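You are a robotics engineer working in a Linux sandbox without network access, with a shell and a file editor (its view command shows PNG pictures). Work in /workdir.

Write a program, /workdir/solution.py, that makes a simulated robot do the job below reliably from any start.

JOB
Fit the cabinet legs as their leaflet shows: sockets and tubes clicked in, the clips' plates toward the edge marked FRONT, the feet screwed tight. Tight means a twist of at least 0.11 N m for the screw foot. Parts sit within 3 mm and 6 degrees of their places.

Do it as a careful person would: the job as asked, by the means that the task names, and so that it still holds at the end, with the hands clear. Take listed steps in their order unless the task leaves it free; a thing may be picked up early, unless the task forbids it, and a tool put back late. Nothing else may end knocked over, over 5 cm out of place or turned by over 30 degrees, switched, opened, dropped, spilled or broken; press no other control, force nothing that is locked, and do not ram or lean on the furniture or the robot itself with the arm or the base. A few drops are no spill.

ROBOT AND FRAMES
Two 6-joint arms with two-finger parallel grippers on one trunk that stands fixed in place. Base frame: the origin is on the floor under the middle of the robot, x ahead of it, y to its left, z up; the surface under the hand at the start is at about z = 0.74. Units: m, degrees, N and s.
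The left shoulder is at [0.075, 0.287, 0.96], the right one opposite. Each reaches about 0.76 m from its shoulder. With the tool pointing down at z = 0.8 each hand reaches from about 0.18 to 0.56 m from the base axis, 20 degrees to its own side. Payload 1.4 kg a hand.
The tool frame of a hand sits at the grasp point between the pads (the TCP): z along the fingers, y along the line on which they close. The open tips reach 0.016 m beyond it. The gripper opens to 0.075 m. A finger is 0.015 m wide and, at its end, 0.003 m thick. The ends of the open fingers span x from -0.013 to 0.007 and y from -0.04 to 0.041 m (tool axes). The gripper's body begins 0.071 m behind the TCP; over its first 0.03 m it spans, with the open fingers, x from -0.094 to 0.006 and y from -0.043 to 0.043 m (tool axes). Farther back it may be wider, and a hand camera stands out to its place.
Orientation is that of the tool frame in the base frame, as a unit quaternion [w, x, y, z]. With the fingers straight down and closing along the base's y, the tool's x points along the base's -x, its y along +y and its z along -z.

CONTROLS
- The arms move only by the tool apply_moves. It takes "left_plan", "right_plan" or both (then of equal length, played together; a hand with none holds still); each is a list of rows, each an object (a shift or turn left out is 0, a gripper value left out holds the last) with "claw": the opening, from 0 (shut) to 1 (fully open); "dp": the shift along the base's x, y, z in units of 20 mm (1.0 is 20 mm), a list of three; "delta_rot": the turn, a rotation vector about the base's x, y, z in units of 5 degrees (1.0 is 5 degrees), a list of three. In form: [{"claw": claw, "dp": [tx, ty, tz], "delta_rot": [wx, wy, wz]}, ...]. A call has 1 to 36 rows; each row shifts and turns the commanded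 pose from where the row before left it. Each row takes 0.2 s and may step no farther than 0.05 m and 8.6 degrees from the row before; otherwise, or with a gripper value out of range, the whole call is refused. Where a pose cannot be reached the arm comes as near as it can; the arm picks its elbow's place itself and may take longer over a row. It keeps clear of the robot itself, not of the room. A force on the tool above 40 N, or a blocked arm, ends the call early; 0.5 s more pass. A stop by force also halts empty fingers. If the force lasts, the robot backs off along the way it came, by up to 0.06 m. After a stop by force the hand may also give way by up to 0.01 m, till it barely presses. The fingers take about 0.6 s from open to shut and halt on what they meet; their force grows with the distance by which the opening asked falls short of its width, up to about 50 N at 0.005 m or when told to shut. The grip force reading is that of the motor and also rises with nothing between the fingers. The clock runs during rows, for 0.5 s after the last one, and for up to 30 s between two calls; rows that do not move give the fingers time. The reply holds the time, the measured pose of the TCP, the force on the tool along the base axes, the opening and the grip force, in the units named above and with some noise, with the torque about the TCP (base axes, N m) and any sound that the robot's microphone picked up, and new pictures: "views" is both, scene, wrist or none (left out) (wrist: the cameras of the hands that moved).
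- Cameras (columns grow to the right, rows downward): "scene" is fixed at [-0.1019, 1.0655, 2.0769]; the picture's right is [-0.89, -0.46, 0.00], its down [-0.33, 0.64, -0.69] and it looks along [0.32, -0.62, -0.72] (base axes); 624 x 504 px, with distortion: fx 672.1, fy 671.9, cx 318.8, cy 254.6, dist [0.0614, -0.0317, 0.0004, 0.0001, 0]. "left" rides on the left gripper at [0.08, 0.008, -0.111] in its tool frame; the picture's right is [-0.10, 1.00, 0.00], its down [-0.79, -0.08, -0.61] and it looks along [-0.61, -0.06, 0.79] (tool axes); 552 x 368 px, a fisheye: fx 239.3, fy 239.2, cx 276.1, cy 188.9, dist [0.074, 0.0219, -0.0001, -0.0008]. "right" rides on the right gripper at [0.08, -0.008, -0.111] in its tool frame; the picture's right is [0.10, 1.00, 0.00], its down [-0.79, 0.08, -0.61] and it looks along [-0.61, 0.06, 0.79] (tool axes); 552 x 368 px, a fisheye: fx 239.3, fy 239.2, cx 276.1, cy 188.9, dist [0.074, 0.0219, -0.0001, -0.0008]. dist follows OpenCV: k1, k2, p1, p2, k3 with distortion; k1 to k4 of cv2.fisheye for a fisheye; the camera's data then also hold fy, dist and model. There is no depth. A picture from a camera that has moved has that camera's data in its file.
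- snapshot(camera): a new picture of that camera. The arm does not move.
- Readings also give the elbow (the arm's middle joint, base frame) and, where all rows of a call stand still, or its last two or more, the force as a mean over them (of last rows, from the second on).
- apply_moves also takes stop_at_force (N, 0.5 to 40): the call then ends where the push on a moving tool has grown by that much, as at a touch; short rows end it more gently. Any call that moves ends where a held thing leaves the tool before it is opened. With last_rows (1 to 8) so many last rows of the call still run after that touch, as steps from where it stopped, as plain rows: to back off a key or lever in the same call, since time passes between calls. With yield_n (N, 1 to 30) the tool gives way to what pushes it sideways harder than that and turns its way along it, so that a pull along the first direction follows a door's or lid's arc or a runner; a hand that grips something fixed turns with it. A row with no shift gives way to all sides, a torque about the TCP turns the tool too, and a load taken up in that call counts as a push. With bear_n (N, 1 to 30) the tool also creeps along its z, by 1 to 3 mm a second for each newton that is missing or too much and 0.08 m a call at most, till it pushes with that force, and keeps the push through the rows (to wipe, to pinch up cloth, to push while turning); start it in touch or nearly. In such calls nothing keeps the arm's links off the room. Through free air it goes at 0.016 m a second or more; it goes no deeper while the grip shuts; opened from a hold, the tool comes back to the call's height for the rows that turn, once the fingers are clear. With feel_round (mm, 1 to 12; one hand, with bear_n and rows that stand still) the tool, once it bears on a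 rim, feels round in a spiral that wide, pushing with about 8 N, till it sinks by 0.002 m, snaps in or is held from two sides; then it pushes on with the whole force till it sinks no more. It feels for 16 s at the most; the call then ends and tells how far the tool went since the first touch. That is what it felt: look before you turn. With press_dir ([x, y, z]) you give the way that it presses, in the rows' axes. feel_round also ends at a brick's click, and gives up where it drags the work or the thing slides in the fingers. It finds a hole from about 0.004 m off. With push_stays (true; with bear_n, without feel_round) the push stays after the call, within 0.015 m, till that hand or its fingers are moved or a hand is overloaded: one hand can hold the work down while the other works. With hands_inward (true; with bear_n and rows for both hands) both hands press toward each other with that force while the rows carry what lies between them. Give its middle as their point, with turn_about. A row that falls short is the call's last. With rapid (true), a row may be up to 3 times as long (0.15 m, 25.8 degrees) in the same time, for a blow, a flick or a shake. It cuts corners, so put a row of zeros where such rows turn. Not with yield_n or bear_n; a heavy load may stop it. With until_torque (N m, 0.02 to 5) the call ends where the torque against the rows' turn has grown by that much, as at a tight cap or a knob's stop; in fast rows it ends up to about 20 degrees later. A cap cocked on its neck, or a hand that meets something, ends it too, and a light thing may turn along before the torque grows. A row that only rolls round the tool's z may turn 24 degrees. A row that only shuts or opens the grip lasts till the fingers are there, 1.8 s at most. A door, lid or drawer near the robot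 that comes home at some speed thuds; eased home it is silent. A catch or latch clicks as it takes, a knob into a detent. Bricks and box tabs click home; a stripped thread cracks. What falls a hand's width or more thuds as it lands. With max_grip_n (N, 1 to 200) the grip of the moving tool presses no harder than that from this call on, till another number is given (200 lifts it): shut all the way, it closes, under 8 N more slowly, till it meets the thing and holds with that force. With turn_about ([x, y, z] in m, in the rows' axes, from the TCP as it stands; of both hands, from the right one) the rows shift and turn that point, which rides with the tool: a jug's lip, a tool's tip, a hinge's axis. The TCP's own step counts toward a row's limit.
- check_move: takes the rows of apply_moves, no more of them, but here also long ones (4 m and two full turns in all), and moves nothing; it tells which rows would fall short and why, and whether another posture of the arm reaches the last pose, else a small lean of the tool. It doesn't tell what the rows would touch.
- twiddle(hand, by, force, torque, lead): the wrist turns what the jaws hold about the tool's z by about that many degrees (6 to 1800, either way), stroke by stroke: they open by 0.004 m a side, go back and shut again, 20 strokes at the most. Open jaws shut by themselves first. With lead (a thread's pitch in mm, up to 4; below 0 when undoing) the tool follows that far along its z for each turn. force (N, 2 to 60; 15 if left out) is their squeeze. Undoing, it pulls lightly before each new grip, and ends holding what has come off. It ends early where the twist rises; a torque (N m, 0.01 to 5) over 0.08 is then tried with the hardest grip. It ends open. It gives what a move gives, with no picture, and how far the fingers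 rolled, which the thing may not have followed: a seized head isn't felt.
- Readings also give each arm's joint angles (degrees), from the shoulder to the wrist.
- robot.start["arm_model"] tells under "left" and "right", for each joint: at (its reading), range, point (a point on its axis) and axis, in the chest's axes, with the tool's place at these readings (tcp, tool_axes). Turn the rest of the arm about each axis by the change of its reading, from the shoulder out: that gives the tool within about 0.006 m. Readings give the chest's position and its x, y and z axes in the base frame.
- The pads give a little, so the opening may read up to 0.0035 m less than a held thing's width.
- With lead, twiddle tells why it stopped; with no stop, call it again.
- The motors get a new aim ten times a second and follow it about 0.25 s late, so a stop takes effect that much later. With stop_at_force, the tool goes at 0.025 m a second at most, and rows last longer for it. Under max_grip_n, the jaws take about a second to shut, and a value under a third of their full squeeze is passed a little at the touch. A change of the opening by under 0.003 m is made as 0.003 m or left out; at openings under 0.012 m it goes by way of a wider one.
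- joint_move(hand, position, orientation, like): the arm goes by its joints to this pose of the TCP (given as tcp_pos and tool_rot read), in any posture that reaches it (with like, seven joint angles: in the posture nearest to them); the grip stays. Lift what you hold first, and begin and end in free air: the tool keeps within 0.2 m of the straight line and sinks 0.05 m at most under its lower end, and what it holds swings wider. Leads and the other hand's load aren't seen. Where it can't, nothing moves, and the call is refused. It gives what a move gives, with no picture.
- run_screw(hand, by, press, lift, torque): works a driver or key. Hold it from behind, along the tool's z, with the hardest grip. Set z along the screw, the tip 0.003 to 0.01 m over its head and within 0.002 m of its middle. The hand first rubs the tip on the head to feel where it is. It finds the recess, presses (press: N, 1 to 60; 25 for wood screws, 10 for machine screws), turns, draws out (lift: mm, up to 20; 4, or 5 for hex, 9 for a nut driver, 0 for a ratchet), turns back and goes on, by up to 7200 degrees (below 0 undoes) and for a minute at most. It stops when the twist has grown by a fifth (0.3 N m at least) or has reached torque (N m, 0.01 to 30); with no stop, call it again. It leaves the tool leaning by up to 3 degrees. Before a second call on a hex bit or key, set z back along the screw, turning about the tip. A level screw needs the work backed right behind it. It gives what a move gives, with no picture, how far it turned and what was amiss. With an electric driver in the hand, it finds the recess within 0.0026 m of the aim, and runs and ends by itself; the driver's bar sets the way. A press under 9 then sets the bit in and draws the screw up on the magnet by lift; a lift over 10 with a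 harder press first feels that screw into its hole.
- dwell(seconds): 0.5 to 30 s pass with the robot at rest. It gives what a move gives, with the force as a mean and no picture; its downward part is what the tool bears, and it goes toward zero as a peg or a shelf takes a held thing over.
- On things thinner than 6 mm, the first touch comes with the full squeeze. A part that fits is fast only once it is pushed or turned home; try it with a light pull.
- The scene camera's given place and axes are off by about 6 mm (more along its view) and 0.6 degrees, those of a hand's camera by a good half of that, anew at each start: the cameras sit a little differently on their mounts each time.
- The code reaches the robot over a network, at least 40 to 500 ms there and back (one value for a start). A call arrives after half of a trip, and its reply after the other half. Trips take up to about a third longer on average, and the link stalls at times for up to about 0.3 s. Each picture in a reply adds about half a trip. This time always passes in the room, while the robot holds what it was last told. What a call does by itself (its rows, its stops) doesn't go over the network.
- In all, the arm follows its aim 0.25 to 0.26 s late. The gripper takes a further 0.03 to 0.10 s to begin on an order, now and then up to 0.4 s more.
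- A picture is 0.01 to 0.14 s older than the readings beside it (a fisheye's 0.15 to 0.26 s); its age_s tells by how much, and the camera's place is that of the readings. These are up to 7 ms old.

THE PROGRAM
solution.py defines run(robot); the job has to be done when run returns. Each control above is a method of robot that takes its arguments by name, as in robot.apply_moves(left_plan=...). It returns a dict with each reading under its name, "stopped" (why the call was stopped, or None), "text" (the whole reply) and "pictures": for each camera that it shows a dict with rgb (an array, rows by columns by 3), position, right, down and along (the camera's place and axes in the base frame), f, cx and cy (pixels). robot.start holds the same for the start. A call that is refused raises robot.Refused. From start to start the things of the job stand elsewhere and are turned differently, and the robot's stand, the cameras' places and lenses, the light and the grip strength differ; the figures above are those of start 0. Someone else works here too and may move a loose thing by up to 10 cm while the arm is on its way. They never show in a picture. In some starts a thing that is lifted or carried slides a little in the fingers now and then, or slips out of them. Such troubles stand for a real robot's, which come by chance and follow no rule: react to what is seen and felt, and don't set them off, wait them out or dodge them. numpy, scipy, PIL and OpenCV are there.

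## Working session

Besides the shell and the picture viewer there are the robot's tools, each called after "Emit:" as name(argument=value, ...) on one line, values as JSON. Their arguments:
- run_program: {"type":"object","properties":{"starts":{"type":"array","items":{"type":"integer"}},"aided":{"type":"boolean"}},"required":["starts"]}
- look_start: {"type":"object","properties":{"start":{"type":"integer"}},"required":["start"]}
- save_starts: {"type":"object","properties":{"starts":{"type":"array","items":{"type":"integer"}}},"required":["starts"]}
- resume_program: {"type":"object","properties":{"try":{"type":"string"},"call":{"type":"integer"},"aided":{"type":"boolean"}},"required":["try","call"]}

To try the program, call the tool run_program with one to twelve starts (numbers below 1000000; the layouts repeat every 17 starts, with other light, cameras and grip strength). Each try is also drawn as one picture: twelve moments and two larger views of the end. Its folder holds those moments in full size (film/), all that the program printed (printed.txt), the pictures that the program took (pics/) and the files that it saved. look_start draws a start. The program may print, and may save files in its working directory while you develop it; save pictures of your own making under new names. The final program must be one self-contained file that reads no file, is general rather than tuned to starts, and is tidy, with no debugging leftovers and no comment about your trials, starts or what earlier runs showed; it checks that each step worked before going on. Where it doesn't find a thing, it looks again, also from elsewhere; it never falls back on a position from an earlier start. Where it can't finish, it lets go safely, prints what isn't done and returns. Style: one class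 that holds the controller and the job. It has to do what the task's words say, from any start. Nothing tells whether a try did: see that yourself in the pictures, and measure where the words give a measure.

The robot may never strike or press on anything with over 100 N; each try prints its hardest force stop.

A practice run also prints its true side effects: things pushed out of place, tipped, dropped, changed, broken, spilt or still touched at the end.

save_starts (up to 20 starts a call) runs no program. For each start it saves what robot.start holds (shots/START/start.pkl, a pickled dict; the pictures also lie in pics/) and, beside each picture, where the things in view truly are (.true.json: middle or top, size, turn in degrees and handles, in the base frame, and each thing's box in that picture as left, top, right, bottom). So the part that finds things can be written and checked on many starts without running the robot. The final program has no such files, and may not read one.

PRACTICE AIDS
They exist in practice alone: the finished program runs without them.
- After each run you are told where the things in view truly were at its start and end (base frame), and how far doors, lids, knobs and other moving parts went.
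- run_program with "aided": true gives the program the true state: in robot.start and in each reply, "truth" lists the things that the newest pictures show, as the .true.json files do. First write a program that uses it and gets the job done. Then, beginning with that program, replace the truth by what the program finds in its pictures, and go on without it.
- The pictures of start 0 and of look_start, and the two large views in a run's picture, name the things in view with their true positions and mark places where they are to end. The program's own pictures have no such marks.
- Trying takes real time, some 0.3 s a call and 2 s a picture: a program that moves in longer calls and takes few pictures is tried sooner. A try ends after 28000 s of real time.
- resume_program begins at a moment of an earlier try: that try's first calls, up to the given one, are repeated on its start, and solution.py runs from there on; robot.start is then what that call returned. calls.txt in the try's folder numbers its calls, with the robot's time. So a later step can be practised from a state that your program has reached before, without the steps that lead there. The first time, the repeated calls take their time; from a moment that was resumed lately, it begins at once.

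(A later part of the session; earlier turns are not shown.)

```bash
cd /workdir && cat src/geo.py src/shape.py src/model.py src/colour.py
```

```text
"""Fits four cabinet legs to their floor panel: sockets, tubes, plinth clips and screw feet.

The hand cameras are calibrated against the panel's holes. Parts are found by their shapes, grasped,
measured again in the fingers and fitted in the leaflet's order; every step is checked before the next.
"""
import itertools
from types import SimpleNamespace

import cv2
import numpy as np
from scipy import ndimage
from scipy.sparse.csgraph import shortest_path
from scipy.spatial import ConvexHull
from scipy.spatial.transform import Rotation

DEG = np.pi / 180
UP = np.array([0.0, 0.0, 1.0])
HANDS = ("left", "right")


# ---------------------------------------------------------------- geometry

def rotation(v):
    """Rotation matrices of rotation vectors."""
    v = np.asarray(v, float)
    angle = np.linalg.norm(v, axis=-1)[..., None, None] + 1e-12
    k = np.zeros(v.shape[:-1] + (3, 3))
    k[..., 0, 1], k[..., 0, 2], k[..., 1, 2] = -v[..., 2], v[..., 1], -v[..., 0]
    k = k - np.swapaxes(k, -1, -2)
    return np.eye(3) + np.sin(angle) / angle * k + (1 - np.cos(angle)) / angle ** 2 * (k @ k)


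def rotvec(r):
    """Rotation vectors of rotation matrices (turns under half a circle)."""
    s = 0.5 * np.stack([r[..., 2, 1] - r[..., 1, 2], r[..., 0, 2] - r[..., 2, 0],
                        r[..., 1, 0] - r[..., 0, 1]], -1)
    sine = np.linalg.norm(s, axis=-1, keepdims=True) + 1e-12
    cosine = (r[..., 0, 0] + r[..., 1, 1] + r[..., 2, 2] - 1)[..., None] / 2
    return s * np.arctan2(sine, cosine) / sine


def frame(p=(0, 0, 0), r=np.eye(3)):
    """4 x 4 poses of positions and rotation matrices."""
    p, r = np.asarray(p, float), np.asarray(r, float)
    t = np.zeros(np.broadcast_shapes(p.shape[:-1], r.shape[:-2]) + (4, 4))
    t[..., :3, :3], t[..., :3, 3], t[..., 3, 3] = r, p, 1
    return t


def turn(x=0.0, y=0.0, z=0.0):
    return frame(r=rotation(np.stack(np.broadcast_arrays(x, y, z), -1)))


def shift(x=0.0, y=0.0, z=0.0):
    return frame(np.stack(np.broadcast_arrays(x, y, z), -1))


def inverse(t):
    r = np.swapaxes(t[..., :3, :3], -1, -2)
    return frame(-(r @ t[..., :3, 3:])[..., 0], r)


def apply(t, points):
    """Points moved by a pose, or by each of several poses."""
    if t.ndim == 2:
        return np.asarray(points) @ t[:3, :3].T + t[:3, 3]
    return np.asarray(points) @ np.swapaxes(t[..., :3, :3], -1, -2) + t[..., None, :3, 3]


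def twist(v):
    v = np.asarray(v, float)
    return frame(v[..., :3], rotation(v[..., 3:]))


def untwist(t):
    return np.concatenate([t[..., :3, 3], rotvec(t[..., :3, :3])], -1)


def unit(v):
    return v / (np.linalg.norm(v, axis=-1, keepdims=True) + 1e-12)


def wrap(angle, period=2 * np.pi):
    return (angle + period / 2) % period - period / 2


def heading(t):
    return np.arctan2(t[1, 0] - t[0, 1], t[0, 0] + t[1, 1])


def angle_between(a, b):
    return np.arctan2(np.linalg.norm(np.cross(a, b)), np.dot(a, b))


def aligning(a, b):
    """The smallest rotation that takes direction a to direction b."""
    return rotation(unit(np.cross(a, b)) * angle_between(a, b))


def blend(a, b, f):
    f = np.asarray(f, float)[..., None]
    return frame(a[:3, 3] + f * (b[:3, 3] - a[:3, 3]),
                 rotation(f * rotvec(b[:3, :3] @ a[:3, :3].T)) @ a[:3, :3])


def gauss_newton(residuals, x, steps=5):
    """Least squares on a function that takes a batch of parameter vectors."""
    for _ in range(steps):
        r = residuals(np.vstack([x, x + 1e-5 * np.eye(len(x))]))
        jacobian = (r[1:] - r[0]).T / 1e-5
        x = x - np.linalg.solve(jacobian.T @ jacobian + 1e-9 * np.eye(len(x)), jacobian.T @ r[0])
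    return x, jacobian.T @ jacobian


# ---------------------------------------------------------------- the arms

FINGERS_DOWN = turn(y=np.pi)
ARM_BASE = {"left": np.array([0.06, 0.3, 0.96]), "right": np.array([0.06, -0.3, 0.96])}
LINKS = np.array([[0, 0, 0], [0.02, 0, 0], [0, 0, 0.264], [0.245, 0, 0.06], [0, 0, -0.0739], [0, 0, 0]])
JOINT_AXES = np.array([[0, 0, 1.0], [0, 1, 0], [0, 1, 0], [0, 1, 0], [-1, 0, 0], [0, 0, -1]])
JOINT_ZERO = np.array([0, 0, 90, 90, 90, 0]) * DEG
JOINT_LOW = np.array([-140, -88, 30, -88, 25, -118]) * DEG
JOINT_HIGH = np.array([140, 118, 175, 88, 155, 118]) * DEG
WRIST_TO_TCP = np.array([0.044, 0, 0.1664])

# An arm's errors, as mean and spread: joint zeros, play, sag per N m, shift and lean of each link,
# and the seat of the camera.
ERROR_MEAN = np.concatenate([
    np.zeros(6), np.array([-0.07, -0.06, -0.01, -0.09, -0.13, -0.26]) * DEG,
    np.array([0, 0.05, 0, 0.4, 0.8, 0]) * DEG, [0, 0, -0.0025], np.zeros(15), [0, -0.76 * DEG, 0], np.zeros(21)])
ERROR_SPREAD = np.concatenate([
    np.array([1.6, 0.3, 0.3, 2.5, 2.0, 2.5]) * DEG, np.array([0.04, 0.02, 0.02, 0.06, 0.04, 0.18]) * DEG,
    np.array([0.001, 0.02, 0.03, 0.15, 0.45, 0.01]) * DEG, [0.002, 0.002, 0.0025], [0.0005] * 15,
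    [0.3 * DEG] * 3, [0.15 * DEG] * 15, [0.0025, 0.0025, 0.0045], [0.25 * DEG] * 3])


def link_frames(hand, q, errors=None):
    """The frames of the six links and of the tool for joint angles q."""
    t, frames = frame(ARM_BASE[hand]), []
    for j in range(6):
        link = frame(LINKS[j], rotation((q[..., j, None] - JOINT_ZERO[j]) * JOINT_AXES[j]))
        if errors is not None:
            t = t @ frame(errors[..., 18 + 3 * j:21 + 3 * j], rotation(errors[..., 36 + 3 * j:39 + 3 * j]))
        t = t @ link
        frames.append(t)
    return frames + [t @ FINGERS_DOWN @ frame(WRIST_TO_TCP)]


def forward(hand, q):
    return link_frames(hand, q)[-1]


def backward(hand, t):
    """Joint angles that reach tool poses t with the elbow up; NaN where they are too far."""
    wrist = t[..., :3, 3] - t[..., :3, :3] @ WRIST_TO_TCP - ARM_BASE[hand]
    q1 = np.arctan2(wrist[..., 1], wrist[..., 0])
    m = rotation(-q1[..., None] * UP) @ t[..., :3, :3] @ FINGERS_DOWN[:3, :3]
    pitch = np.arctan2(m[..., 0, 2], m[..., 2, 2])
    out = np.hypot(wrist[..., 0], wrist[..., 1]) - LINKS[1, 0] - LINKS[4, 2] * np.sin(pitch)
    up = wrist[..., 2] - LINKS[4, 2] * np.cos(pitch)
    upper, fore = LINKS[2, 2], np.linalg.norm(LINKS[3])
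    cosine = (out ** 2 + up ** 2 - upper ** 2 - fore ** 2) / (2 * upper * fore)
    bend = np.arccos(np.where(np.abs(cosine) <= 1, cosine, np.nan))
    q2 = np.arctan2(out, up) - np.arctan2(fore * np.sin(bend), upper + fore * np.cos(bend))
    q3 = bend + np.arctan2(LINKS[3, 2], LINKS[3, 0])
    return np.stack([q1, q2, q3, pitch + np.pi - q2 - q3, np.pi / 2 + np.arcsin(np.clip(m[..., 1, 2], -1, 1)),
                     -np.arctan2(m[..., 1, 0], m[..., 1, 1])], -1)


def joint_margin(q):
    """How far the nearest joint is from its end; negative where there is no solution."""
    return np.nan_to_num(np.minimum(q - JOINT_LOW, JOINT_HIGH - q).min(-1), nan=-1.0)


def gravity_torques(hand, q):
    frames = link_frames(hand, q)
    at = [f[..., :3, 3] for f in frames]
    masses = [(1, 1.5, (at[1] + at[2]) / 2), (2, 1.0, (at[2] + at[3]) / 2), (3, 0.9, at[4]),
              (5, 0.8, (frames[6] @ [-0.035, 0, -0.1, 1])[..., :3])]
    torques = np.zeros(q.shape)
    for link, mass, place in masses:
        for j in range(1, link + 1):
            axis = frames[j][..., :3, :3] @ JOINT_AXES[j]
            torques[..., j] += (axis * np.cross(place - at[j], -9.81 * mass * UP)).sum(-1)
    return torques


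def true_tool(hand, q, play, errors, torques=None):
    """Where the tool truly is when the motors read q."""
    torques = gravity_torques(hand, q) if torques is None else torques
    q = q + errors[..., :6] + errors[..., 6:12] * play + errors[..., 12:18] * torques
    return link_frames(hand, q, errors)[-1]


# ---------------------------------------------------------------- cameras

def project(lens, x):
    """Pixels of points given in the camera's frame."""
    k = lens["dist"]
    if lens["model"] == "fisheye":
        r = np.hypot(x[..., 0], x[..., 1]) + 1e-12
        a = np.arctan2(r, x[..., 2])
        s = a * a
        scale = a * (1 + s * (k[0] + s * (k[1] + s * (k[2] + s * k[3])))) / r
    else:
        depth = np.maximum(x[..., 2], 1e-3)
        s = np.minimum((x[..., 0] ** 2 + x[..., 1] ** 2) / depth ** 2, 1.0)
        scale = (1 + s * (k[0] + s * (k[1] + s * k[4]))) / depth
    return np.stack([lens["f"] * x[..., 0] * scale + lens["cx"] - 0.5,
                     lens["fy"] * x[..., 1] * scale + lens["cy"] - 0.5], -1)


def rays(lens, uv):
    """Unit directions, in the camera's frame, of pixels."""
    k = lens["dist"]
    x, y = (uv[..., 0] + 0.5 - lens["cx"]) / lens["f"], (uv[..., 1] + 0.5 - lens["cy"]) / lens["fy"]
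    seen = np.hypot(x, y) + 1e-12
    terms = (k[0], k[1], k[2], k[3]) if lens["model"] == "fisheye" else (k[0], k[1], k[4], 0.0)
    a = np.linspace(0, 1.6 if lens["model"] == "fisheye" else 1.0, 800)
    a = np.interp(seen, a * (1 + sum(c * a ** (2 * i + 2) for i, c in enumerate(terms))), a)
    if lens["model"] != "fisheye":
        a = np.arctan(a)
    return np.stack([x / seen * np.sin(a), y / seen * np.sin(a), np.cos(a)], -1)


def sample(image, uv):
    """Bilinear values of an image at pixels of any shape."""
    flat = uv.reshape(-1, 2).astype(np.float32)
    count = len(flat)
    flat = np.resize(flat, (count // 1000 + 1, 1000, 2))
    values = cv2.remap(image, flat, None, cv2.INTER_LINEAR, borderMode=cv2.BORDER_REPLICATE)
    return values.reshape((-1,) + image.shape[2:])[:count].reshape(uv.shape[:-1] + image.shape[2:])


def dark_spots(rgb):
    """Middles of small dark spots on a pale ground."""
    grey = cv2.GaussianBlur(rgb.astype(np.float32).mean(2), (0, 0), 0.6)
    ground = cv2.morphologyEx(grey, cv2.MORPH_CLOSE, cv2.getStructuringElement(cv2.MORPH_ELLIPSE, (33, 33)))
    _, labels, stats, _ = cv2.connectedComponentsWithStats((grey < 0.62 * ground).astype(np.uint8))
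    square, cross = np.ones((3, 3), np.uint8), cv2.getStructuringElement(cv2.MORPH_CROSS, (3, 3))
    spots = []
    for i, (x, y, w, h, area) in enumerate(stats):
        if not (5 <= area <= 700 and area > 0.5 * w * h and max(w, h) <= 3 * min(w, h)
                and 4 <= x <= grey.shape[1] - w - 4 and 4 <= y <= grey.shape[0] - h - 4):
            continue
        box = np.s_[y - 4:y + h + 4, x - 4:x + w + 4]
        spot = cv2.dilate(cv2.dilate((labels[box] == i).astype(np.uint8), square), cross)
        around = grey[box][cv2.dilate(spot, square) > spot]
        level = np.median(around)
        weight = np.clip((0.85 * level - grey[box]) / (0.3 * level), 0, 1) * spot
        if level > 35 and around.min() > 0.7 * level and weight.sum() > 1:
            rows, columns = np.mgrid[box]
            spots.append([(weight * columns).sum() / weight.sum(), (weight * rows).sum() / weight.sum()])
    return np.array(spots).reshape(-1, 2)
from src.geo import *


# ---------------------------------------------------------------- shapes

def cylinder(radius, low, high, bore=0.0, x=0.0, y=0.0):
    return ("cylinder", x / 1000, y / 1000, radius / 1000, bore / 1000, low / 1000, high / 1000)


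def box(x, y, z):
    return ("box", np.array([x[0], y[0], z[0]]) / 1000, np.array([x[1], y[1], z[1]]) / 1000)


def first_hit(solids, eye, direction):
    """How far along each direction from the eye the solids are first met; inf for a miss."""
    direction = np.where(np.abs(direction) < 1e-9, 1e-9, direction)
    nearest = np.full(direction.shape[:-1], np.inf)
    for solid in solids:
        if solid[0] == "box":
            a, b = (solid[1] - eye) / direction, (solid[2] - eye) / direction
            enter, leave = np.minimum(a, b).max(-1), np.maximum(a, b).min(-1)
        else:
            _, x, y, radius, bore, low, high = solid
            flat = direction[..., 0] ** 2 + direction[..., 1] ** 2
            middle = ((x - eye[0]) * direction[..., 0] + (y - eye[1]) * direction[..., 1]) / flat
            miss = ((x - eye[0]) ** 2 + (y - eye[1]) ** 2) / flat - middle ** 2
            half, hollow = (np.sqrt(np.maximum(r * r / flat - miss, 0)) for r in (radius, bore))
            a, b = (low - eye[2]) / direction[..., 2], (high - eye[2]) / direction[..., 2]
            enter, leave = np.maximum(middle - half, np.minimum(a, b)), np.minimum(middle + half, np.maximum(a, b))
            enter = np.where(np.abs(enter - middle) < hollow, middle + hollow, enter)
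        nearest = np.where((enter < leave) & (enter > 0), np.minimum(nearest, enter), nearest)
    return nearest


def outline(solids, rings, eye, step):
    """Points on the edges that the eye sees, their tangents, the way to the background, and which
    of them lie on the rings (round edges on a top face, darker inside)."""
    pieces = []

    def line(a, b, outward):
        n = max(2, int(np.linalg.norm(b - a) / step))
        pieces.append((a + (b - a) * ((np.arange(n) + 0.5) / n)[:, None], np.tile(unit(b - a), (n, 1)),
                       np.tile(outward, (n, 1)), np.zeros(n, bool)))

    def circle(middle, radius):
        a = np.linspace(0, 2 * np.pi, max(12, int(2 * np.pi * radius / step)), endpoint=False)
        radial = np.stack([np.cos(a), np.sin(a), 0 * a], 1)
        return middle + radius * radial, np.cross(UP, radial), radial

    for solid in solids:
        if solid[0] == "box":
            for along, a, b in itertools.product(range(3), (1, 2), (1, 2)):
                i, j = (along + 1) % 3, (along + 2) % 3
                start, end, outward = solid[1].copy(), solid[2].copy(), np.zeros(3)
                start[i] = end[i] = solid[a][i]
                start[j] = end[j] = solid[b][j]
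                outward[i], outward[j] = 2 * a - 3, 2 * b - 3
                if (outward[i] * (eye[i] - start[i]) > 0) != (outward[j] * (eye[j] - start[j]) > 0):
                    line(start, end, unit(outward))
            continue
        _, x, y, radius, bore, low, high = solid
        for (z, cap), (r, side) in itertools.product(((low, -1), (high, 1)), ((radius, 1), (bore, -1))):
            if r > 0:
                points, tangents, radial = circle(np.array([x, y, z]), r)
                keep = (side * (radial * (eye - points)).sum(1) > 0) != (cap * (eye[2] - z) > 0)
                pieces.append((points[keep], tangents[keep], unit(side * radial + cap * UP)[keep],
                               np.zeros(keep.sum(), bool)))
        distance = np.hypot(eye[0] - x, eye[1] - y)
        if distance > 1.05 * radius:
            for a in np.arctan2(eye[1] - y, eye[0] - x) + np.array([1, -1]) * np.arccos(radius / distance):
                radial = np.array([np.cos(a), np.sin(a), 0])
                line(radius * radial + [x, y, low], radius * radial + [x, y, high], radial)
    for radius, middle in rings:
        if unit(eye - middle)[2] > 0.3:
            points, tangents, radial = circle(middle, radius)
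            pieces.append((points, tangents, radial, np.ones(len(points), bool)))
    points, tangents, outward, inner = (np.concatenate(p) for p in zip(*pieces))
    sight = unit(points - eye)
    away = unit(np.cross(sight, tangents))
    away *= np.sign((away * outward).sum(1))[:, None]
    clear = np.isinf(first_hit(solids, eye, points + 0.3 * step * away - eye))
    keep = np.where(inner, True, clear)
    return points[keep], tangents[keep], away[keep], inner[keep]


def edge_offsets(image, at, normal, span):
    """Where along each normal the image rises most, and by what share of its level there."""
    steps = np.arange(-span - 1, span + 1.01, 0.5)
    line = at[:, None] + steps[:, None] * normal[:, None]
    side = normal[:, None, ::-1] * [1, -1]
    profile = (sample(image, line) + sample(image, line + side) + sample(image, line - side)) / 3
    rise = profile[:, 4:] - profile[:, :-4]
    steps = steps[2:-2]
    best = np.argmax((rise * np.exp(-0.5 * (steps / (0.9 * span)) ** 2))[:, 1:-1], 1) + 1
    rows = np.arange(len(at))
    for _ in range(2):
        best = np.clip(best + (rise[rows, best + 1] > rise[rows, best]) - (rise[rows, best - 1] > rise[rows, best]),
                       1, len(steps) - 2)
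    a, b, c = rise[rows, best - 1], rise[rows, best], rise[rows, best + 1]
    peak = (b >= a) & (b >= c)
    return (steps[best] + 0.25 * np.clip((a - c) / np.minimum(a - 2 * b + c, -1e-6), -2, 2),
            b * peak / (np.abs(profile[rows, best + 2]) + 0.1))
from src.shape import *


def distance(solids, points):
    """How far points are from the solids; negative inside. Bores count as filled."""
    nearest = np.full(points.shape[:-1], np.inf)
    for solid in solids:
        if solid[0] == "box":
            gap = np.maximum(solid[1] - points, points - solid[2])
        else:
            _, x, y, radius, _, low, high = solid
            gap = np.stack([np.hypot(points[..., 0] - x, points[..., 1] - y) - radius,
                            np.maximum(low - points[..., 2], points[..., 2] - high)], -1)
        nearest = np.minimum(nearest, np.linalg.norm(np.maximum(gap, 0), axis=-1) + np.minimum(gap.max(-1), 0))
    return nearest


def surface(solids):
    """Points spread over the outside of the solids."""
    points = []
    for solid in solids:
        if solid[0] == "box":
            points += itertools.product(*zip(solid[1], solid[2]))
            continue
        _, x, y, radius, _, low, high = solid
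        for a in np.linspace(0, 2 * np.pi, 4 if radius < 0.005 else 12, endpoint=False):
            points += [(x + radius * np.cos(a), y + radius * np.sin(a), z)
                       for z in np.linspace(low, high, 2 + int((high - low) / 0.03))]
    return np.array(points)


# ---------------------------------------------------------------- the kit and the gripper (mm)

TABLE = 0.74
PANEL_TOP = TABLE + 0.018
LEGS = np.array([[-0.125, -0.072], [0.125, -0.072], [-0.125, 0.072], [0.125, 0.072]])  # the front pair first
LEG_NAMES = ("first front", "second front", "first back", "second back")
PEGS = np.array([[-0.014, -0.014], [-0.014, 0.014], [0.014, -0.014], [0.014, 0.014]])
HOLES = np.c_[(LEGS[:, None] + PEGS).reshape(-1, 2), np.zeros(16)]
LABEL = np.array(list(itertools.product((-0.05, -0.045, 0.045, 0.05), (-0.107, -0.099, -0.091), [0])))

SOLIDS = {
    "socket": [cylinder(29, 9, 13), cylinder(18.85, 13, 37.6)]
    + [cylinder(4.4, 0, 9, x=x, y=y) for x, y in 1000 * PEGS],
    "tube": [cylinder(13.8, 0, 23), cylinder(15.85, 23, 84.3)],
    "clip": [cylinder(20.9, 0, 15.7, 16.6), box((-5.7, 5.7), (-32.3, -20), (0, 15.7)),
             box((-20.7, 20.7), (-35.8, -32.3), (0, 21.7))],
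    "foot": [cylinder(9, 0, 25), cylinder(23.85, 25, 36.8)],
    "panel": [box((-170.2, 170.2), (-118.3, 118.3), (-17, 0))],
    "block": [box((-60, 60), (-60, 60), (0, 26.5))]}
RINGS = {"socket": [(0.0142, 0.0376 * UP)], "tube": [(0.0105, 0.0843 * UP)], "foot": [(0.0188, 0.0378 * UP)],
         "panel": [(0.0047, hole) for hole in HOLES]}
COLOURS = ("grey", "orange", "wood", "white", "green")
COLOUR = {"socket": "grey", "tube": "grey", "foot": "grey", "clip": "orange", "block": "wood", "panel": "white"}
SURFACES = {kind: surface(solids) for kind, solids in SOLIDS.items()}
CORES = {kind: np.vstack([points, (points + points.mean(0)) / 2]) for kind, points in SURFACES.items()}


def resting(kind, x=0.0, y=0.0, lift=0.0):
    """The pose of a thing turned by so many degrees, lying on a level surface with its middle over the origin."""
    pose = turn(x * DEG, y * DEG)
    points = apply(pose, SURFACES[kind])
    return shift(*-points.mean(0)[:2], lift - points[:, 2].min()) @ pose


# The ways each thing can lie, the proper one first, and in how many headings to look for it.
RESTS = {"block": [(resting("block"), 25)],
         "socket": [(resting("socket"), 1), (resting("socket", 112), 12), (resting("socket", 180), 1)],
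         "tube": [(resting("tube"), 1), (resting("tube", 90), 24)],
         "foot": [(resting("foot"), 1), (resting("foot", 59), 12), (resting("foot", 90), 12),
                  (resting("foot", 180), 1), (resting("foot", lift=0.007), 1)],
         "clip": [(resting("clip"), 24), (resting("clip", 174), 24), (resting("clip", 90), 12),
                  (resting("clip", y=90), 12), (resting("clip", y=-90), 12)]}
ORDER = ("socket", "tube", "clip", "foot")
COUNTS = {"socket": 4, "tube": 4, "foot": 4, "clip": 2, "block": 1}

# Sections of a finger: place along it, its two edges and its thickness.
FINGER = np.array([[16, -2, 7, 3], [0, -13, 7, 6], [-20, -30, 7, 11], [-40, -56, 7, 18],
                   [-55, -85, 7, 25], [-71, -90, 7, 25]]) / 1000
ROBOT_STAND = [box((-100, 163), (-435, 435), (813, 851))] + [
    cylinder(56, 851, 990, x=60, y=y) for y in (-300, 300)]


def hand_spheres(gap):
    """Middles and radii of spheres that fill out the gripper at this opening, in the tool frame."""
    spheres = []
    for z in np.array([16, 8, 0, -10, -20, -30, -42, -55, -71]) / 1000:
        low, high, thick = (np.interp(-z, -FINGER[:, 0], FINGER[:, k]) for k in (1, 2, 3))
        spheres += [(x, side * (gap / 2 + y), z, 0) for x in np.linspace(low, high, int((high - low) / 0.016) + 2)
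                    for side in (-1, 1) for y in (0, thick)]
    spheres += [(x, y, -0.088, 0.019) for x in np.linspace(-0.08, -0.008, 4) for y in np.linspace(-0.034, 0.034, 4)]
    spheres += [(-0.044, 0, z, 0.038) for z in (-0.125, -0.166)]
    spheres += [(x, 0, -0.135, 0.014) for x in (0, 0.03, 0.055)] + [(0.085, 0, -0.122, 0.024)]
    return np.array(spheres)


def hand_mask(lens, mount, gap):
    """Where a hand's camera sees its own gripper, or nothing."""
    rows, columns = np.mgrid[:lens["size"][0], :lens["size"][1]]
    mask = (np.hypot(columns - lens["cx"], rows - lens["cy"]) > 1.15 * lens["f"]).astype(np.uint8)
    mask[:2] = mask[-2:] = 1
    hulls = [list(itertools.product((-0.094, 0.006), (-0.05, 0, 0.05), (-0.066, -0.13)))]
    for side, i in itertools.product((-1, 1), range(len(FINGER) - 1)):
        hulls.append([(x, side * (gap / 2 + y), z) for z, low, high, thick in FINGER[i:i + 2]
                      for x in (low, high) for y in (0, thick)])
    for hull in hulls:
        corners = project(lens, apply(inverse(mount), hull)).round().astype(np.int32)
        cv2.fillConvexPoly(mask, cv2.convexHull(corners), 1)
    return cv2.dilate(mask, np.ones((7, 7), np.uint8)).astype(np.float32)


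def tool_pose(place, yaw=0.0, lean=0.0):
    """The tool at a place; with a lean the fingers point away from the camera's side."""
    return frame(place) @ turn(z=yaw) @ turn(y=-np.asarray(lean)) @ FINGERS_DOWN


CELL = 0.005
MAP_CORNER = np.array([0.1, -0.8, TABLE + CELL / 2])
SPACE = (MAP_CORNER + CELL * np.moveaxis(np.mgrid[:150, :280, :22], 0, -1)).astype(np.float32)
MAP = SPACE[:, :, 0].astype(float)
OPEN = 0.075


# How each part is held and fitted: the width between the pads, the height of their touch on the part and how far
# beyond the TCP it lies, the grip; its turns that look the same; the height of its seat over the panel, how far
# over that it first meets its place, and the best and the extreme leans of the tool in fitting it.
PARTS = {
    "socket": SimpleNamespace(width=0.0377, height=0.030, beyond=0.007, grip=50, symmetry=4, seat=-0.009,
                              entry=0.009, leans=np.array([18, 35, 52]) * DEG),
    "tube": SimpleNamespace(width=0.0317, height=0.068, beyond=0.005, grip=50, symmetry=24, seat=0.005,
                            entry=0.0235, leans=np.array([-22, 10, 52]) * DEG),
    "clip": SimpleNamespace(width=0.0418, height=0.011, beyond=0.0105, grip=50, symmetry=1, seat=0.0286,
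                            entry=0.0607, leans=np.array([-22, 10, 42]) * DEG),
    "foot": SimpleNamespace(width=0.0477, height=0.031, beyond=0.009, grip=30, symmetry=24, seat=0.0702,
                            entry=0.019, leans=np.array([-22, 5, 52]) * DEG)}
SLACK = 0.018  # the fingers open by so much more than a part's width
RISE = 0.035  # the hand comes and goes so high over its work
PITCH = 0.003
THREAD = 0.012  # a foot that is set into its tube stands so far over its seat
STROKE_STEP = 8 * DEG
STIFFNESS = np.array([300, 300, 160, 11, 11, 8])  # of the joints, N m per radian
DRAG = np.array([0.08, 0.24, 0.15, 0.6, 0.56, 0.66]) * DEG  # how far friction holds each joint behind its aim


def grasps_of(kind):
    """Poses of the tool in a part's frame, and a number that grasps share if the part's symmetry makes them alike."""
    part = PARTS[kind]
    around, lean = np.mgrid[:24, -15:16].reshape(2, -1)
    tools = tool_pose(part.height * UP, around * 15 * DEG, lean * 10 * DEG) @ shift(-0.001, 0, -part.beyond)
    able = np.full(len(tools), True)
    for gap, least in ((part.width + 0.004, 0.0015), (part.width + SLACK, 0.004)):
        spheres = hand_spheres(gap)
        able &= (distance(SOLIDS[kind], apply(tools, spheres[:, :3])) - spheres[:, 3]).min(1) > least
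    families = np.unique((around % (24 // part.symmetry) + 24 * lean)[able], return_inverse=True)[1]
    return tools[able], families


GRASPS = {kind: grasps_of(kind) for kind in PARTS}
from src.model import *


# ---------------------------------------------------------------- colours

def colour_maps(rgb, white):
    """For each colour of thing, an image that rises across its outline, and one that says where it is."""
    rgb = rgb.astype(np.float32) / white.astype(np.float32)
    red, green, blue = np.moveaxis(rgb, -1, 0)
    light, greenness = rgb.mean(2), cv2.GaussianBlur(green - (red + blue) / 2, (0, 0), 0.8)
    table = (greenness > 0.06 * light) & (greenness < 0.14 * light) & (light > 0.25)
    gain = 0.6 / np.percentile(light[table], 60) if table.sum() > 4000 else 1.0
    light, greenness, redness, warmth = (np.float32(gain) * a for a in (light, greenness, red - green, red - blue))
    edges = {"light": light, "grey": light + 3 * greenness + 1.5 * np.maximum(redness - 0.05, 0),
             "orange": 0.6 - redness, "wood": 0.6 - warmth, "white": 1.2 - light + 5 * greenness}
    light, greenness, redness, warmth, grey = (
        cv2.GaussianBlur(a, (0, 0), 0.8) for a in (light, greenness, redness, warmth, edges["grey"]))
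    level = light + 0.05
    masks = {"grey": (0.56 - grey) / 0.14, "orange": (redness / level - 0.25) / 0.2,
             "wood": np.minimum(warmth / level - 0.18, 0.3 - redness / level) / 0.08,
             "white": np.minimum((light - 0.4) / 0.1, (0.065 - greenness / level) / 0.02),
             "green": np.minimum((light - 0.15) / 0.1, (greenness / level - 0.045) / 0.02)}
    return edges, (255 * np.clip(np.stack([masks[colour] for colour in COLOURS], -1), 0, 1)).astype(np.uint8)
```

```bash
cd /workdir && cat src/c1_motion.py src/c2_sight.py
```

```text
from src.model import *


class LegFitter:
    """The controller and the job."""

    def __init__(self, robot):
        self.robot = robot
        self.reply = robot.start
        self.random = np.random.default_rng(0)
        self.errors = {hand: ERROR_MEAN.copy() for hand in HANDS}
        self.play = {hand: np.zeros(6) for hand in HANDS}
        self.aim = {hand: self.reading(hand) for hand in HANDS}
        self.joints = {hand: backward(hand, self.aim[hand]) for hand in HANDS}
        self.lead = {hand: np.zeros(6) for hand in HANDS}
        self.held = {hand: None for hand in HANDS}
        self.mounts = {hand: [] for hand in HANDS}
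        self.lens = {}
        self.white = {}
        self.views = []
        self.panel = None
        self.loose = []
        self.fitted = {}
        self.tight = set()
        self.heard = ""
        self.table = None
        self.doubtful = None
        self.set_heights(np.where(MAP[..., 0] > 0.56, 1.05, 0.85))
        for hand in HANDS:
            self.look(hand, robot.start["pictures"][hand])

    # ------------------------------------------------------------ talking to the robot

    def call(self, name, **arguments):
        reply = getattr(self.robot, name)(**arguments)
        self.called(name, reply)  # DBG
        if "left_tcp_pos" in reply:
            self.reply = reply
            self.heard += " ".join(line for line in reply["text"].splitlines() if line.startswith("heard"))
            for hand in HANDS:
                q = backward(hand, self.reading(hand))
                if np.isfinite(q).all():
                    moved = (q - self.joints[hand]) / np.maximum(-ERROR_MEAN[6:12], 1e-3)
                    self.play[hand], self.joints[hand] = np.clip(self.play[hand] + moved, -1, 1), q
        return reply

    def reading(self, hand):
        w, x, y, z = self.reply[hand + "_tool_rot"]
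        return frame(self.reply[hand + "_tcp_pos"], Rotation.from_quat([x, y, z, w]).as_matrix())

    def tool(self, hand):
        """Where the tool truly is."""
        return true_tool(hand, self.joints[hand], self.play[hand], self.errors[hand])

    def gap(self, hand):
        return self.reply[hand + "_finger_gap"]

    def command_for(self, hand, tools):
        """What to command so that the tool truly gets to these poses."""
        commands = tools
        for _ in range(3):
            q = backward(hand, commands)
            step = inverse(true_tool(hand, q, self.play[hand], self.errors[hand])) @ tools
            commands = commands @ np.where(np.isfinite(step), step, np.eye(4))
        return commands

    def follow(self, hand, commands, **options):
        """Plays commanded poses as rows; tells why they were stopped, if they were."""
        last, rows = self.aim[hand], []
        for command in commands:
            step = untwist(inverse(last) @ command)
            count = int(max(np.linalg.norm(step[:3]) / 0.045, np.linalg.norm(step[3:]) / (8.3 * DEG))) + 1
            rows += list(blend(last, command, np.arange(1, count + 1) / count))
            last = command
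        for first in range(0, len(rows), 36):
            poses = [self.aim[hand]] + rows[first:first + 36]
            plan = [{"dp": ((b[:3, 3] - a[:3, 3]) / 0.02).tolist(),
                     "delta_rot": (rotvec(b[:3, :3] @ a[:3, :3].T) / (5 * DEG)).tolist()}
                    for a, b in zip(poses, poses[1:])]
            stopped = self.call("apply_moves", **{hand + "_plan": plan}, **options)["stopped"]
            self.aim[hand] = self.reading(hand) if stopped else poses[-1]
            if stopped:
                self.show(hand, "STOP")  # DBG
                return stopped
        return None

    def steer(self, hand, tools, push=0.0, **options):
        """Leads the tool through poses. The commands run ahead by the joints' friction, and bend the soft joints
        just so far that the tool, if it is held at these poses, pushes straight down with so many newtons."""
        q = backward(hand, self.command_for(hand, tools))
        if not np.isfinite(q).all():
            return "out of reach"
        leads = [np.clip((backward(hand, self.aim[hand]) - self.joints[hand]) / DRAG, -1, 1)]
        for step in np.diff(q, axis=0, prepend=self.joints[hand][None]):
            leads.append(np.clip(np.nan_to_num(leads[-1]) + 8 * step / DRAG, -1, 1))
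        links = link_frames(hand, q)
        levers = np.stack([(links[j][:, :3, :3] @ JOINT_AXES[j]
                            * np.cross(UP, links[6][:, :3, 3] - links[j][:, :3, 3])).sum(-1) for j in range(6)], -1)
        self.lead[hand] = DRAG * leads[-1]
        commands = list(forward(hand, q + DRAG * leads[1:] + push * levers / STIFFNESS))
        return self.follow(hand, commands + commands[-1:] * 2, **options)

    def glide(self, hand, goal, push=0.0, step=0.012):
        """A straight move of the tool."""
        start = self.tool(hand)
        way = untwist(inverse(start) @ goal)
        count = int(max(np.linalg.norm(way[:3]) / step, np.linalg.norm(way[3:]) / (5 * DEG))) + 1
        return self.steer(hand, blend(start, goal, np.arange(1, count + 1) / count), push)

    def trim(self, hand):
        """In free air, brings the aim as it is reckoned here into line with where the arm has come to rest."""
        aim, rest = self.aim[hand], forward(hand, self.joints[hand] + self.lead[hand])
        self.aim[hand] = blend(aim, rest, 0.3 if np.linalg.norm(aim[:3, 3] - rest[:3, 3]) < 0.004 else 1.0)

    def settle(self, hand, goal, within=0.0005):
        """A straight move through free air, corrected till the tool rests at the goal."""
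        self.glide(hand, goal)
        for _ in range(6):
            miss = np.linalg.norm((goal[:3, 3] - self.tool(hand)[:3, 3]) * [1, 1, 0.5])
            if not within < miss < 0.008:
                return
            self.trim(hand)
            self.glide(hand, goal)

    def grip(self, hand, force):
        self.call("apply_moves", **{hand + "_plan": [{"claw": 0.0}]}, max_grip_n=force)

    def open(self, hand, gap=OPEN):
        self.call("apply_moves", **{hand + "_plan": [{"claw": min(gap / OPEN, 1.0)}]})
        self.held[hand] = None

    # ------------------------------------------------------------ keeping clear

    def set_heights(self, heights):
        """Takes the heights of all that is not part of the job, and works out the distances from it."""
        levels = MAP_CORNER[2] + CELL * np.arange(70)
        self.heights = heights
        self.field = CELL * (ndimage.distance_transform_edt(levels > heights[..., None]) - 0.5).astype(np.float32)

    def things(self):
        """Kind and pose of everything of known shape that is not in a hand."""
        if self.panel is None:
            return []
        return ([SimpleNamespace(kind="panel", pose=self.panel)] + self.loose
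                + [SimpleNamespace(kind=kind, pose=self.panel @ seat) for (kind, _), seat in self.fitted.items()])

    def room(self, points, things):
        """How far points are from the table, the things and all else on it."""
        cells = np.moveaxis((points - MAP_CORNER) / CELL, -1, 0)
        room = np.minimum(ndimage.map_coordinates(self.field, cells, order=1, mode="nearest"), points[..., 2] - TABLE)
        for thing in things:
            local = apply(inverse(thing.pose), points)
            near = (local ** 2).sum(-1) < (np.linalg.norm(SURFACES[thing.kind], axis=1).max() + 0.07) ** 2
            if near.any():
                room[near] = np.minimum(room[near], distance(SOLIDS[thing.kind], local[near]))
        return room

    def middle(self):
        """The middle of the work, sideways."""
        return -0.18 if self.panel is None else self.panel[1, 3]

    def bounds(self, hand):
        """Where an arm must not go: to the other arm, and into the room beside the work."""
        y, far = 1000 * self.middle(), 2000
        if hand == "left":
            return [box((-far, far), (-far, -310), (0, far)), box((150, far), (y + 580, far), (0, far))]
        return [box((-far, far), (y + 300, far), (0, far)), box((150, far), (-far, y - 680), (0, far))]

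    def reach(self, hand, tools):
        """How far the joints stay from their ends at these poses."""
        return joint_margin(backward(hand, tools) - self.errors[hand][:6])

    def clearance(self, hand, tools, gap, things=None, load=None):
        """The least room round the arm, and round its load, at each of these poses."""
        things = self.things() if things is None else things
        spheres = hand_spheres(gap)
        points, radii = apply(tools, spheres[:, :3]), spheres[:, 3]
        if load is not None:
            points = np.concatenate([points, apply(tools @ load.grasp, SURFACES[load.kind])], 1)
            radii = np.pad(radii, (0, points.shape[1] - len(radii)))
        links = link_frames(hand, np.nan_to_num(backward(hand, tools)))
        shoulder, elbow, wrist = (links[j][:, None, :3, 3] for j in (1, 2, 3))
        upper = elbow - shoulder
        along = np.clip(((points - shoulder) * upper).sum(-1) / LINKS[2, 2] ** 2, 0, 1)[..., None]
        own = np.minimum(np.linalg.norm(points - shoulder - along * upper, axis=-1) - 0.039,
                         distance(ROBOT_STAND, points))
        forearm = elbow + np.linspace(0, 1, 5)[:, None] * (wrist - elbow)
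        points, radii = np.concatenate([points, forearm], 1), np.append(radii, [0.045] * 5)
        room = np.minimum(self.room(points, things), distance(self.bounds(hand), points))
        room[:, :-5] = np.minimum(room[:, :-5], own)
        return (room - radii).min(1)

    def route(self, hand, goal):
        """Joint angles along a clear way to the goal, or None."""
        ends = np.array([backward(hand, self.aim[hand]), backward(hand, self.command_for(hand, goal))])
        if not np.isfinite(ends).all():
            return None

        def room(q):
            return self.clearance(hand, true_tool(hand, q, 0, self.errors[hand]), self.gap(hand), load=self.held[hand])

        def between(a, b):
            count = int(np.abs((b - a) * [1, 1, 1, 0.6, 0.6, 0.3]).max() / (2 * DEG)) + 2
            return a + np.linspace(0, 1, count)[:, None] * (b - a)

        def clear(i, j):
            q = between(nodes[i], nodes[j])
            gone = np.linalg.norm(forward(hand, q)[:, None, :3, 3] - forward(hand, ends)[:, :3, 3], axis=-1)
            return (room(q) > np.minimum(0.016, (at_ends - 0.002 + 0.2 * gone).min(1))).all()

        at_ends, nodes = room(ends), ends
        if clear(0, 1):
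            return [between(*ends)]
        for spread in (0.3, 1.0, 2.0):
            share = np.clip(self.random.uniform(-0.5, 1.5, (90, 1)), 0, 1)
            tools = forward(hand, ends[0] + share * (ends[1] - ends[0]))
            tools[:, :3, 3] += self.random.normal(0, 0.03 * spread, (90, 3)) + self.random.uniform(0, 0.13, (90, 1)) * UP
            extra = backward(hand, tools @ twist(self.random.normal(0, 0.2 * spread, (90, 6)) * [0, 0, 0, 1, 1, 2]))
            extra = extra[joint_margin(extra) > 3 * DEG]
            nodes = np.vstack([ends, extra[room(extra) > 0.022][:30]])
            cost, checked = np.linalg.norm((nodes[:, None] - nodes) * [1, 1, 1, 0.5, 0.5, 0.3], axis=-1) + 0.1, set()
            for _ in range(50):
                lengths, before = shortest_path(cost, indices=1, return_predecessors=True)
                if np.isinf(lengths[0]):
                    break
                way = [0]
                while way[-1] != 1:
                    way.append(before[way[-1]])
                for i, j in zip(way, way[1:]):
                    if (i, j) not in checked and not clear(i, j):
                        cost[i, j] = cost[j, i] = np.inf
                        break
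                    checked.add((i, j))
                else:
                    return [between(nodes[i], nodes[j]) for i, j in zip(way, way[1:])]
        return None

    def travel(self, hand, goal):
        """Takes the tool to the goal by a clear way, with the other arm out of it; tells whether it got there."""
        self.park(HANDS[hand == "left"])
        return self.swing(hand, goal)

    def swing(self, hand, goal):
        stretches = self.route(hand, goal)
        if stretches is None:
            self.log("no route", hand, goal[:3, 3])  # DBG
            return False
        q = np.vstack([q[::-2][::-1] for q in stretches])
        if self.steer(hand, true_tool(hand, q, self.play[hand], self.errors[hand])):
            return False
        self.trim(hand)
        return True

    def park(self, hand):
        y = np.clip(self.middle() + 0.43, 0.29, 0.42) if hand == "left" else -0.45
        goal = tool_pose([0.25, y, 1.0], np.arctan2(y - ARM_BASE[hand][1], 0.19), 0.1)
        return np.linalg.norm(self.tool(hand)[:3, 3] - goal[:3, 3]) < 0.03 or self.swing(hand, goal)
from src.model import *


class LegFitter:

    # ------------------------------------------------------------ pictures and calibration

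    def look(self, hand, picture=None):
        """Takes a picture with a hand's camera."""
        if picture is None:
            picture = self.call("snapshot", camera=hand)["pictures"][hand]
        axes = Rotation.from_matrix(np.array([picture["right"], picture["down"], picture["along"]]).T)
        camera = frame(picture["position"], axes.as_matrix())
        self.mounts[hand].append(inverse(self.reading(hand)) @ camera)
        self.lens[hand] = {key: picture[key] for key in ("model", "f", "fy", "cx", "cy", "dist")}
        self.lens[hand]["size"] = picture["rgb"].shape
        read = frame(self.reading(hand)[:3, 3], (camera @ inverse(self.given_mount(hand)))[:3, :3])
        view = SimpleNamespace(hand=hand, rgb=picture["rgb"], lens=self.lens[hand], q=backward(hand, read),
                               play=self.play[hand], gap=self.gap(hand), seen=None)
        self.place_view(view)
        if self.white:
            self.develop(view)
        else:
            self.views.append(view)
        self.looked(view)  # DBG
        return view

    def given_mount(self, hand):
        mounts = np.array(self.mounts[hand])
        return frame(mounts[:, :3, 3].mean(0), Rotation.from_matrix(mounts[:, :3, :3]).mean().as_matrix())

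    def mount(self, hand):
        """The camera's true pose in the tool frame."""
        return self.given_mount(hand) @ twist(self.errors[hand][54:])

    def place_view(self, view):
        view.tool = true_tool(view.hand, view.q, view.play, self.errors[view.hand])
        view.pose = view.tool @ self.mount(view.hand)

    def develop(self, view):
        """Works out a picture's colours, and where the robot hides the table in it."""
        view.edges, view.masks = colour_maps(view.rgb, self.white[view.hand])
        rows, columns = view.rgb.shape[:2]
        ways = rays(view.lens, np.stack(np.meshgrid(np.arange(1, columns, 3), np.arange(1, rows, 3)), -1))
        stand = np.isfinite(first_hit(ROBOT_STAND, view.pose[:3, 3], ways @ view.pose[:3, :3].T))
        stand = cv2.resize(cv2.dilate(stand.astype(np.float32), np.ones((5, 5))), (columns, rows))
        view.blind = (stand + hand_mask(view.lens, self.mount(view.hand), view.gap) > 0.5).astype(np.uint8)

    def colours_at(self, views, points):
        """The colours that the pictures show at the points, where the gripper does not hide them."""
        colours = [np.zeros((0, 3))]
        for view in views:
            pixels = project(view.lens, apply(inverse(view.pose), points))
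            hidden = sample(hand_mask(view.lens, self.mount(view.hand), view.gap), pixels)
            colours.append(sample(view.rgb, pixels)[hidden < 0.5])
        return np.vstack(colours)

    def balance_colours(self):
        """Takes the panel's top for white."""
        points = apply(self.panel, 0.02 * np.mgrid[-4:5, -3:4, :1].reshape(3, -1).T)
        self.white = {hand: np.median(self.colours_at(self.sightings(hand), points), axis=0) for hand in HANDS}
        for view in self.views:
            self.develop(view)

    def look_around(self, hand, points, count, earlier=(), lowest=0.86):
        """Yields pictures that show the points from ways that the earlier ones did not."""
        number = 2500
        tools = tool_pose(points[self.random.integers(len(points), size=number)],
                          self.random.uniform(-2.6, 2.6, number), self.random.uniform(-0.35, 0.65, number))
        tools = tools @ shift(self.random.uniform(-0.06, 0.03, number), self.random.normal(0, 0.07, number),
                              -self.random.uniform(0.11, 0.27, number))
        tools = tools[(self.reach(hand, tools) > 7 * DEG) & (tools[:, 2, 3] > lowest)][:400]
        tools = tools[self.clearance(hand, tools, OPEN) > 0.02]
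        cameras = np.concatenate([tools @ self.mount(hand)] + [view.pose[None] for view in earlier])
        local = apply(inverse(cameras), points)
        hidden = sample(hand_mask(self.lens[hand], self.mount(hand), OPEN), project(self.lens[hand], local))
        ways = unit(cameras[:, None, :3, 3] - points)
        hidden += [first_hit(ROBOT_STAND, eye, points - eye) < 1 for eye in cameras[:, :3, 3]]
        worth = ((hidden < 0.5) * np.minimum(1, 0.3 / np.linalg.norm(local, axis=-1)) ** 2
                 * np.clip(4 * (ways[..., 2] - 0.35), 0, 1))
        novelty, untried = np.ones(worth.shape), list(range(len(tools)))

        def count_in(i):
            novelty[:] *= 1 - 0.9 * worth[i] * np.exp(-((ways - ways[i]) ** 2).sum(-1) / 0.25)

        for i in range(len(tools), len(cameras)):
            count_in(i)
        while count and untried:
            best = untried.pop(np.argmax((worth * novelty).sum(1)[untried]))
            if self.travel(hand, tools[best]):
                count_in(best)
                count -= 1
                yield self.look(hand)

    def spots_on_panel(self, view):
        """The dark spots of a picture, and where they would lie at the height of the panel's top."""
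        spots = dark_spots(view.rgb)
        ways = rays(view.lens, spots) @ view.pose[:3, :3].T
        spots, ways = spots[ways[:, 2] < -0.15], ways[ways[:, 2] < -0.15]
        return spots, view.pose[:3, 3] + ways * (PANEL_TOP - view.pose[2, 3]) / ways[:, 2:]

    def sight_holes(self, view, panel, groups):
        """Works out the camera's pose over the panel from at least so many of its groups of four holes."""
        camera, (spots, flat) = inverse(panel) @ view.pose, self.spots_on_panel(view)
        flat = apply(inverse(panel), flat)[:, :2]
        holes, pixels = [], []
        for leg, middle in enumerate(LEGS):
            near = np.flatnonzero(np.linalg.norm(flat - middle, axis=1) < 0.055)[:12]
            for four in map(list, itertools.combinations(near, 4)):
                square = flat[four] - flat[four].mean(0)
                order = 2 * (square[:, 0] > 0) + (square[:, 1] > 0)
                if len(set(order)) == 4 and np.abs(square - PEGS[order]).max() < 0.0055:
                    holes += list(4 * leg + order)
                    pixels += list(spots[four])
                    break
        if len(holes) < 4 * groups:
            return False

        def residuals(x):
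            return (project(view.lens, apply(inverse(camera @ twist(x)), HOLES[holes])) - pixels).reshape(len(x), -1)

        x, information = gauss_newton(residuals, np.zeros(6), 8)
        if not np.sqrt(np.mean(residuals(x[None]) ** 2)) < 0.35:
            return False
        view.seen, view.doubt = camera @ twist(x), np.linalg.inv(information) * 0.15 ** 2
        view.holes = holes, np.array(pixels)  # DBG
        return True

    def panel_guesses(self, view):
        """Poses of the panel, but for half a turn, that would explain three groups of spots in a picture."""
        flat = self.spots_on_panel(view)[1]
        groups = np.unique(np.linalg.norm(flat[:, None] - flat, axis=-1) < 0.05, axis=0)
        for corner, long, short in itertools.permutations([flat[g].mean(0) for g in groups if g.sum() == 4], 3):
            sides = np.linalg.norm([long - corner, short - corner], axis=1) / (2 * LEGS[3])
            if np.abs(sides - 1).max() < 0.25:
                yield frame((long + short) / 2) @ turn(z=np.arctan2(*(long - corner)[1::-1]))

    def sightings(self, hand):
        return [view for view in self.views if view.hand == hand and view.seen is not None]

    def find_panel(self):
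        ground = MAP[30:90:6, 90:200:6].reshape(-1, 3)
        searches = [self.look_around(hand, ground, 4) for hand in HANDS * 3]
        for view in itertools.chain(list(self.views), *searches):
            if any(self.sight_holes(view, guess, 3) for guess in self.panel_guesses(view)):
                found = view.pose @ inverse(view.seen)
                self.panel = shift(*found[:2, 3], PANEL_TOP) @ turn(z=heading(found))
                self.fit_errors()
                self.set_heights(np.where(MAP[..., 0] > self.panel[0, 3] + 0.2, 1.05, 0.85))
                return True
        return False

    def calibrate(self, hand):
        """Takes pictures of the holes from many postures, to which the arm's errors are fitted."""
        for view in self.look_around(hand, apply(self.panel, HOLES), 24):
            guesses = [guess @ turn(z=np.pi * round((heading(self.panel) - heading(guess)) / np.pi))
                       for guess in self.panel_guesses(view)]
            if any(self.sight_holes(view, guess, 2) for guess in guesses + [self.panel]):
                self.fit_errors()
            if len(self.sightings(hand)) >= 11:
                break
        return len(self.sightings(hand)) >= 5

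    def face_front(self):
        """Turns the panel's frame so that the blue label lies at its front edge; tells whether that is plain."""
        blue = []
        for side in (self.panel, self.panel @ turn(z=np.pi)):
            seen = self.colours_at(self.views, apply(side, LABEL))
            blue.append(np.median((seen[:, 2] - seen[:, 0]) / (seen[:, 2] + seen[:, 0] + 1)) if len(seen) else np.nan)
        self.log("blue", blue)  # DBG
        if blue[1] > blue[0]:
            self.panel = self.panel @ turn(z=np.pi)
            for view in self.sightings("left") + self.sightings("right"):  # DBG
                view.seen = turn(z=np.pi) @ view.seen  # DBG
        return abs(blue[0] - blue[1]) > 0.08

    def fit_errors(self):
        sightings = {}
        for hand in HANDS:
            views = self.sightings(hand)
            if views:
                q, mount = np.array([view.q for view in views]), self.given_mount(hand)
                shaken = forward(hand, q[:, None] + np.diag([0.05, 0.04, 0.04, 0.07, 0.08, 0.12]) * DEG)
                shake = untwist(inverse(forward(hand, q) @ mount)[:, None] @ shaken @ mount)
                doubt = (np.array([view.doubt for view in views]) + np.swapaxes(shake, 1, 2) @ shake
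                         + np.diag([0.0002] * 3 + [0.03 * DEG] * 3) ** 2)
                sightings[hand] = (q, np.array([view.play for view in views]), gravity_torques(hand, q), mount,
                                   np.array([view.seen for view in views]), np.linalg.inv(np.linalg.cholesky(doubt)))

        def panel(x):
            return self.panel @ shift(0.01 * x[..., 120], 0.01 * x[..., 121]) @ turn(z=0.02 * x[..., 122])

        def errors(x, hand):
            return ERROR_MEAN + ERROR_SPREAD * (x[..., :60] if hand == "left" else x[..., 60:120])

        def residuals(x):
            terms = [x[:, :120], 0.01 * x[:, 120:]]
            for hand, (q, play, torques, mount, seen, weight) in sightings.items():
                e = errors(x, hand)[:, None]
                cameras = true_tool(hand, q, play, e, torques) @ mount @ twist(e[..., 54:])
                misses = untwist(inverse(cameras) @ panel(x)[:, None] @ seen)
                terms.append((weight @ misses[..., None]).reshape(len(x), -1))
            return np.hstack(terms)

        start = np.concatenate([(self.errors[hand] - ERROR_MEAN) / ERROR_SPREAD for hand in HANDS] + [np.zeros(3)])
        x, _ = gauss_newton(residuals, start, 4)
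        self.calibrated = np.sqrt(np.mean(residuals(x[None])[0, 123:] ** 2)), np.linalg.norm(x[:120])  # DBG
        self.errors, self.panel = {hand: errors(x, hand) for hand in HANDS}, panel(x)
        for view in self.views:
            self.place_view(view)

    def survey(self, hand):
        """Takes pictures of the table on a hand's side of the panel."""
        side = 1 if hand == "left" else -1
        ground = MAP[18:125:7, ::7].reshape(-1, 3)
        across = side * (ground[:, 1] - self.panel[1, 3])
        ground = ground[(across > 0.12) & (across < 0.5)]
        return list(self.look_around(hand, ground, 9, self.views))
```

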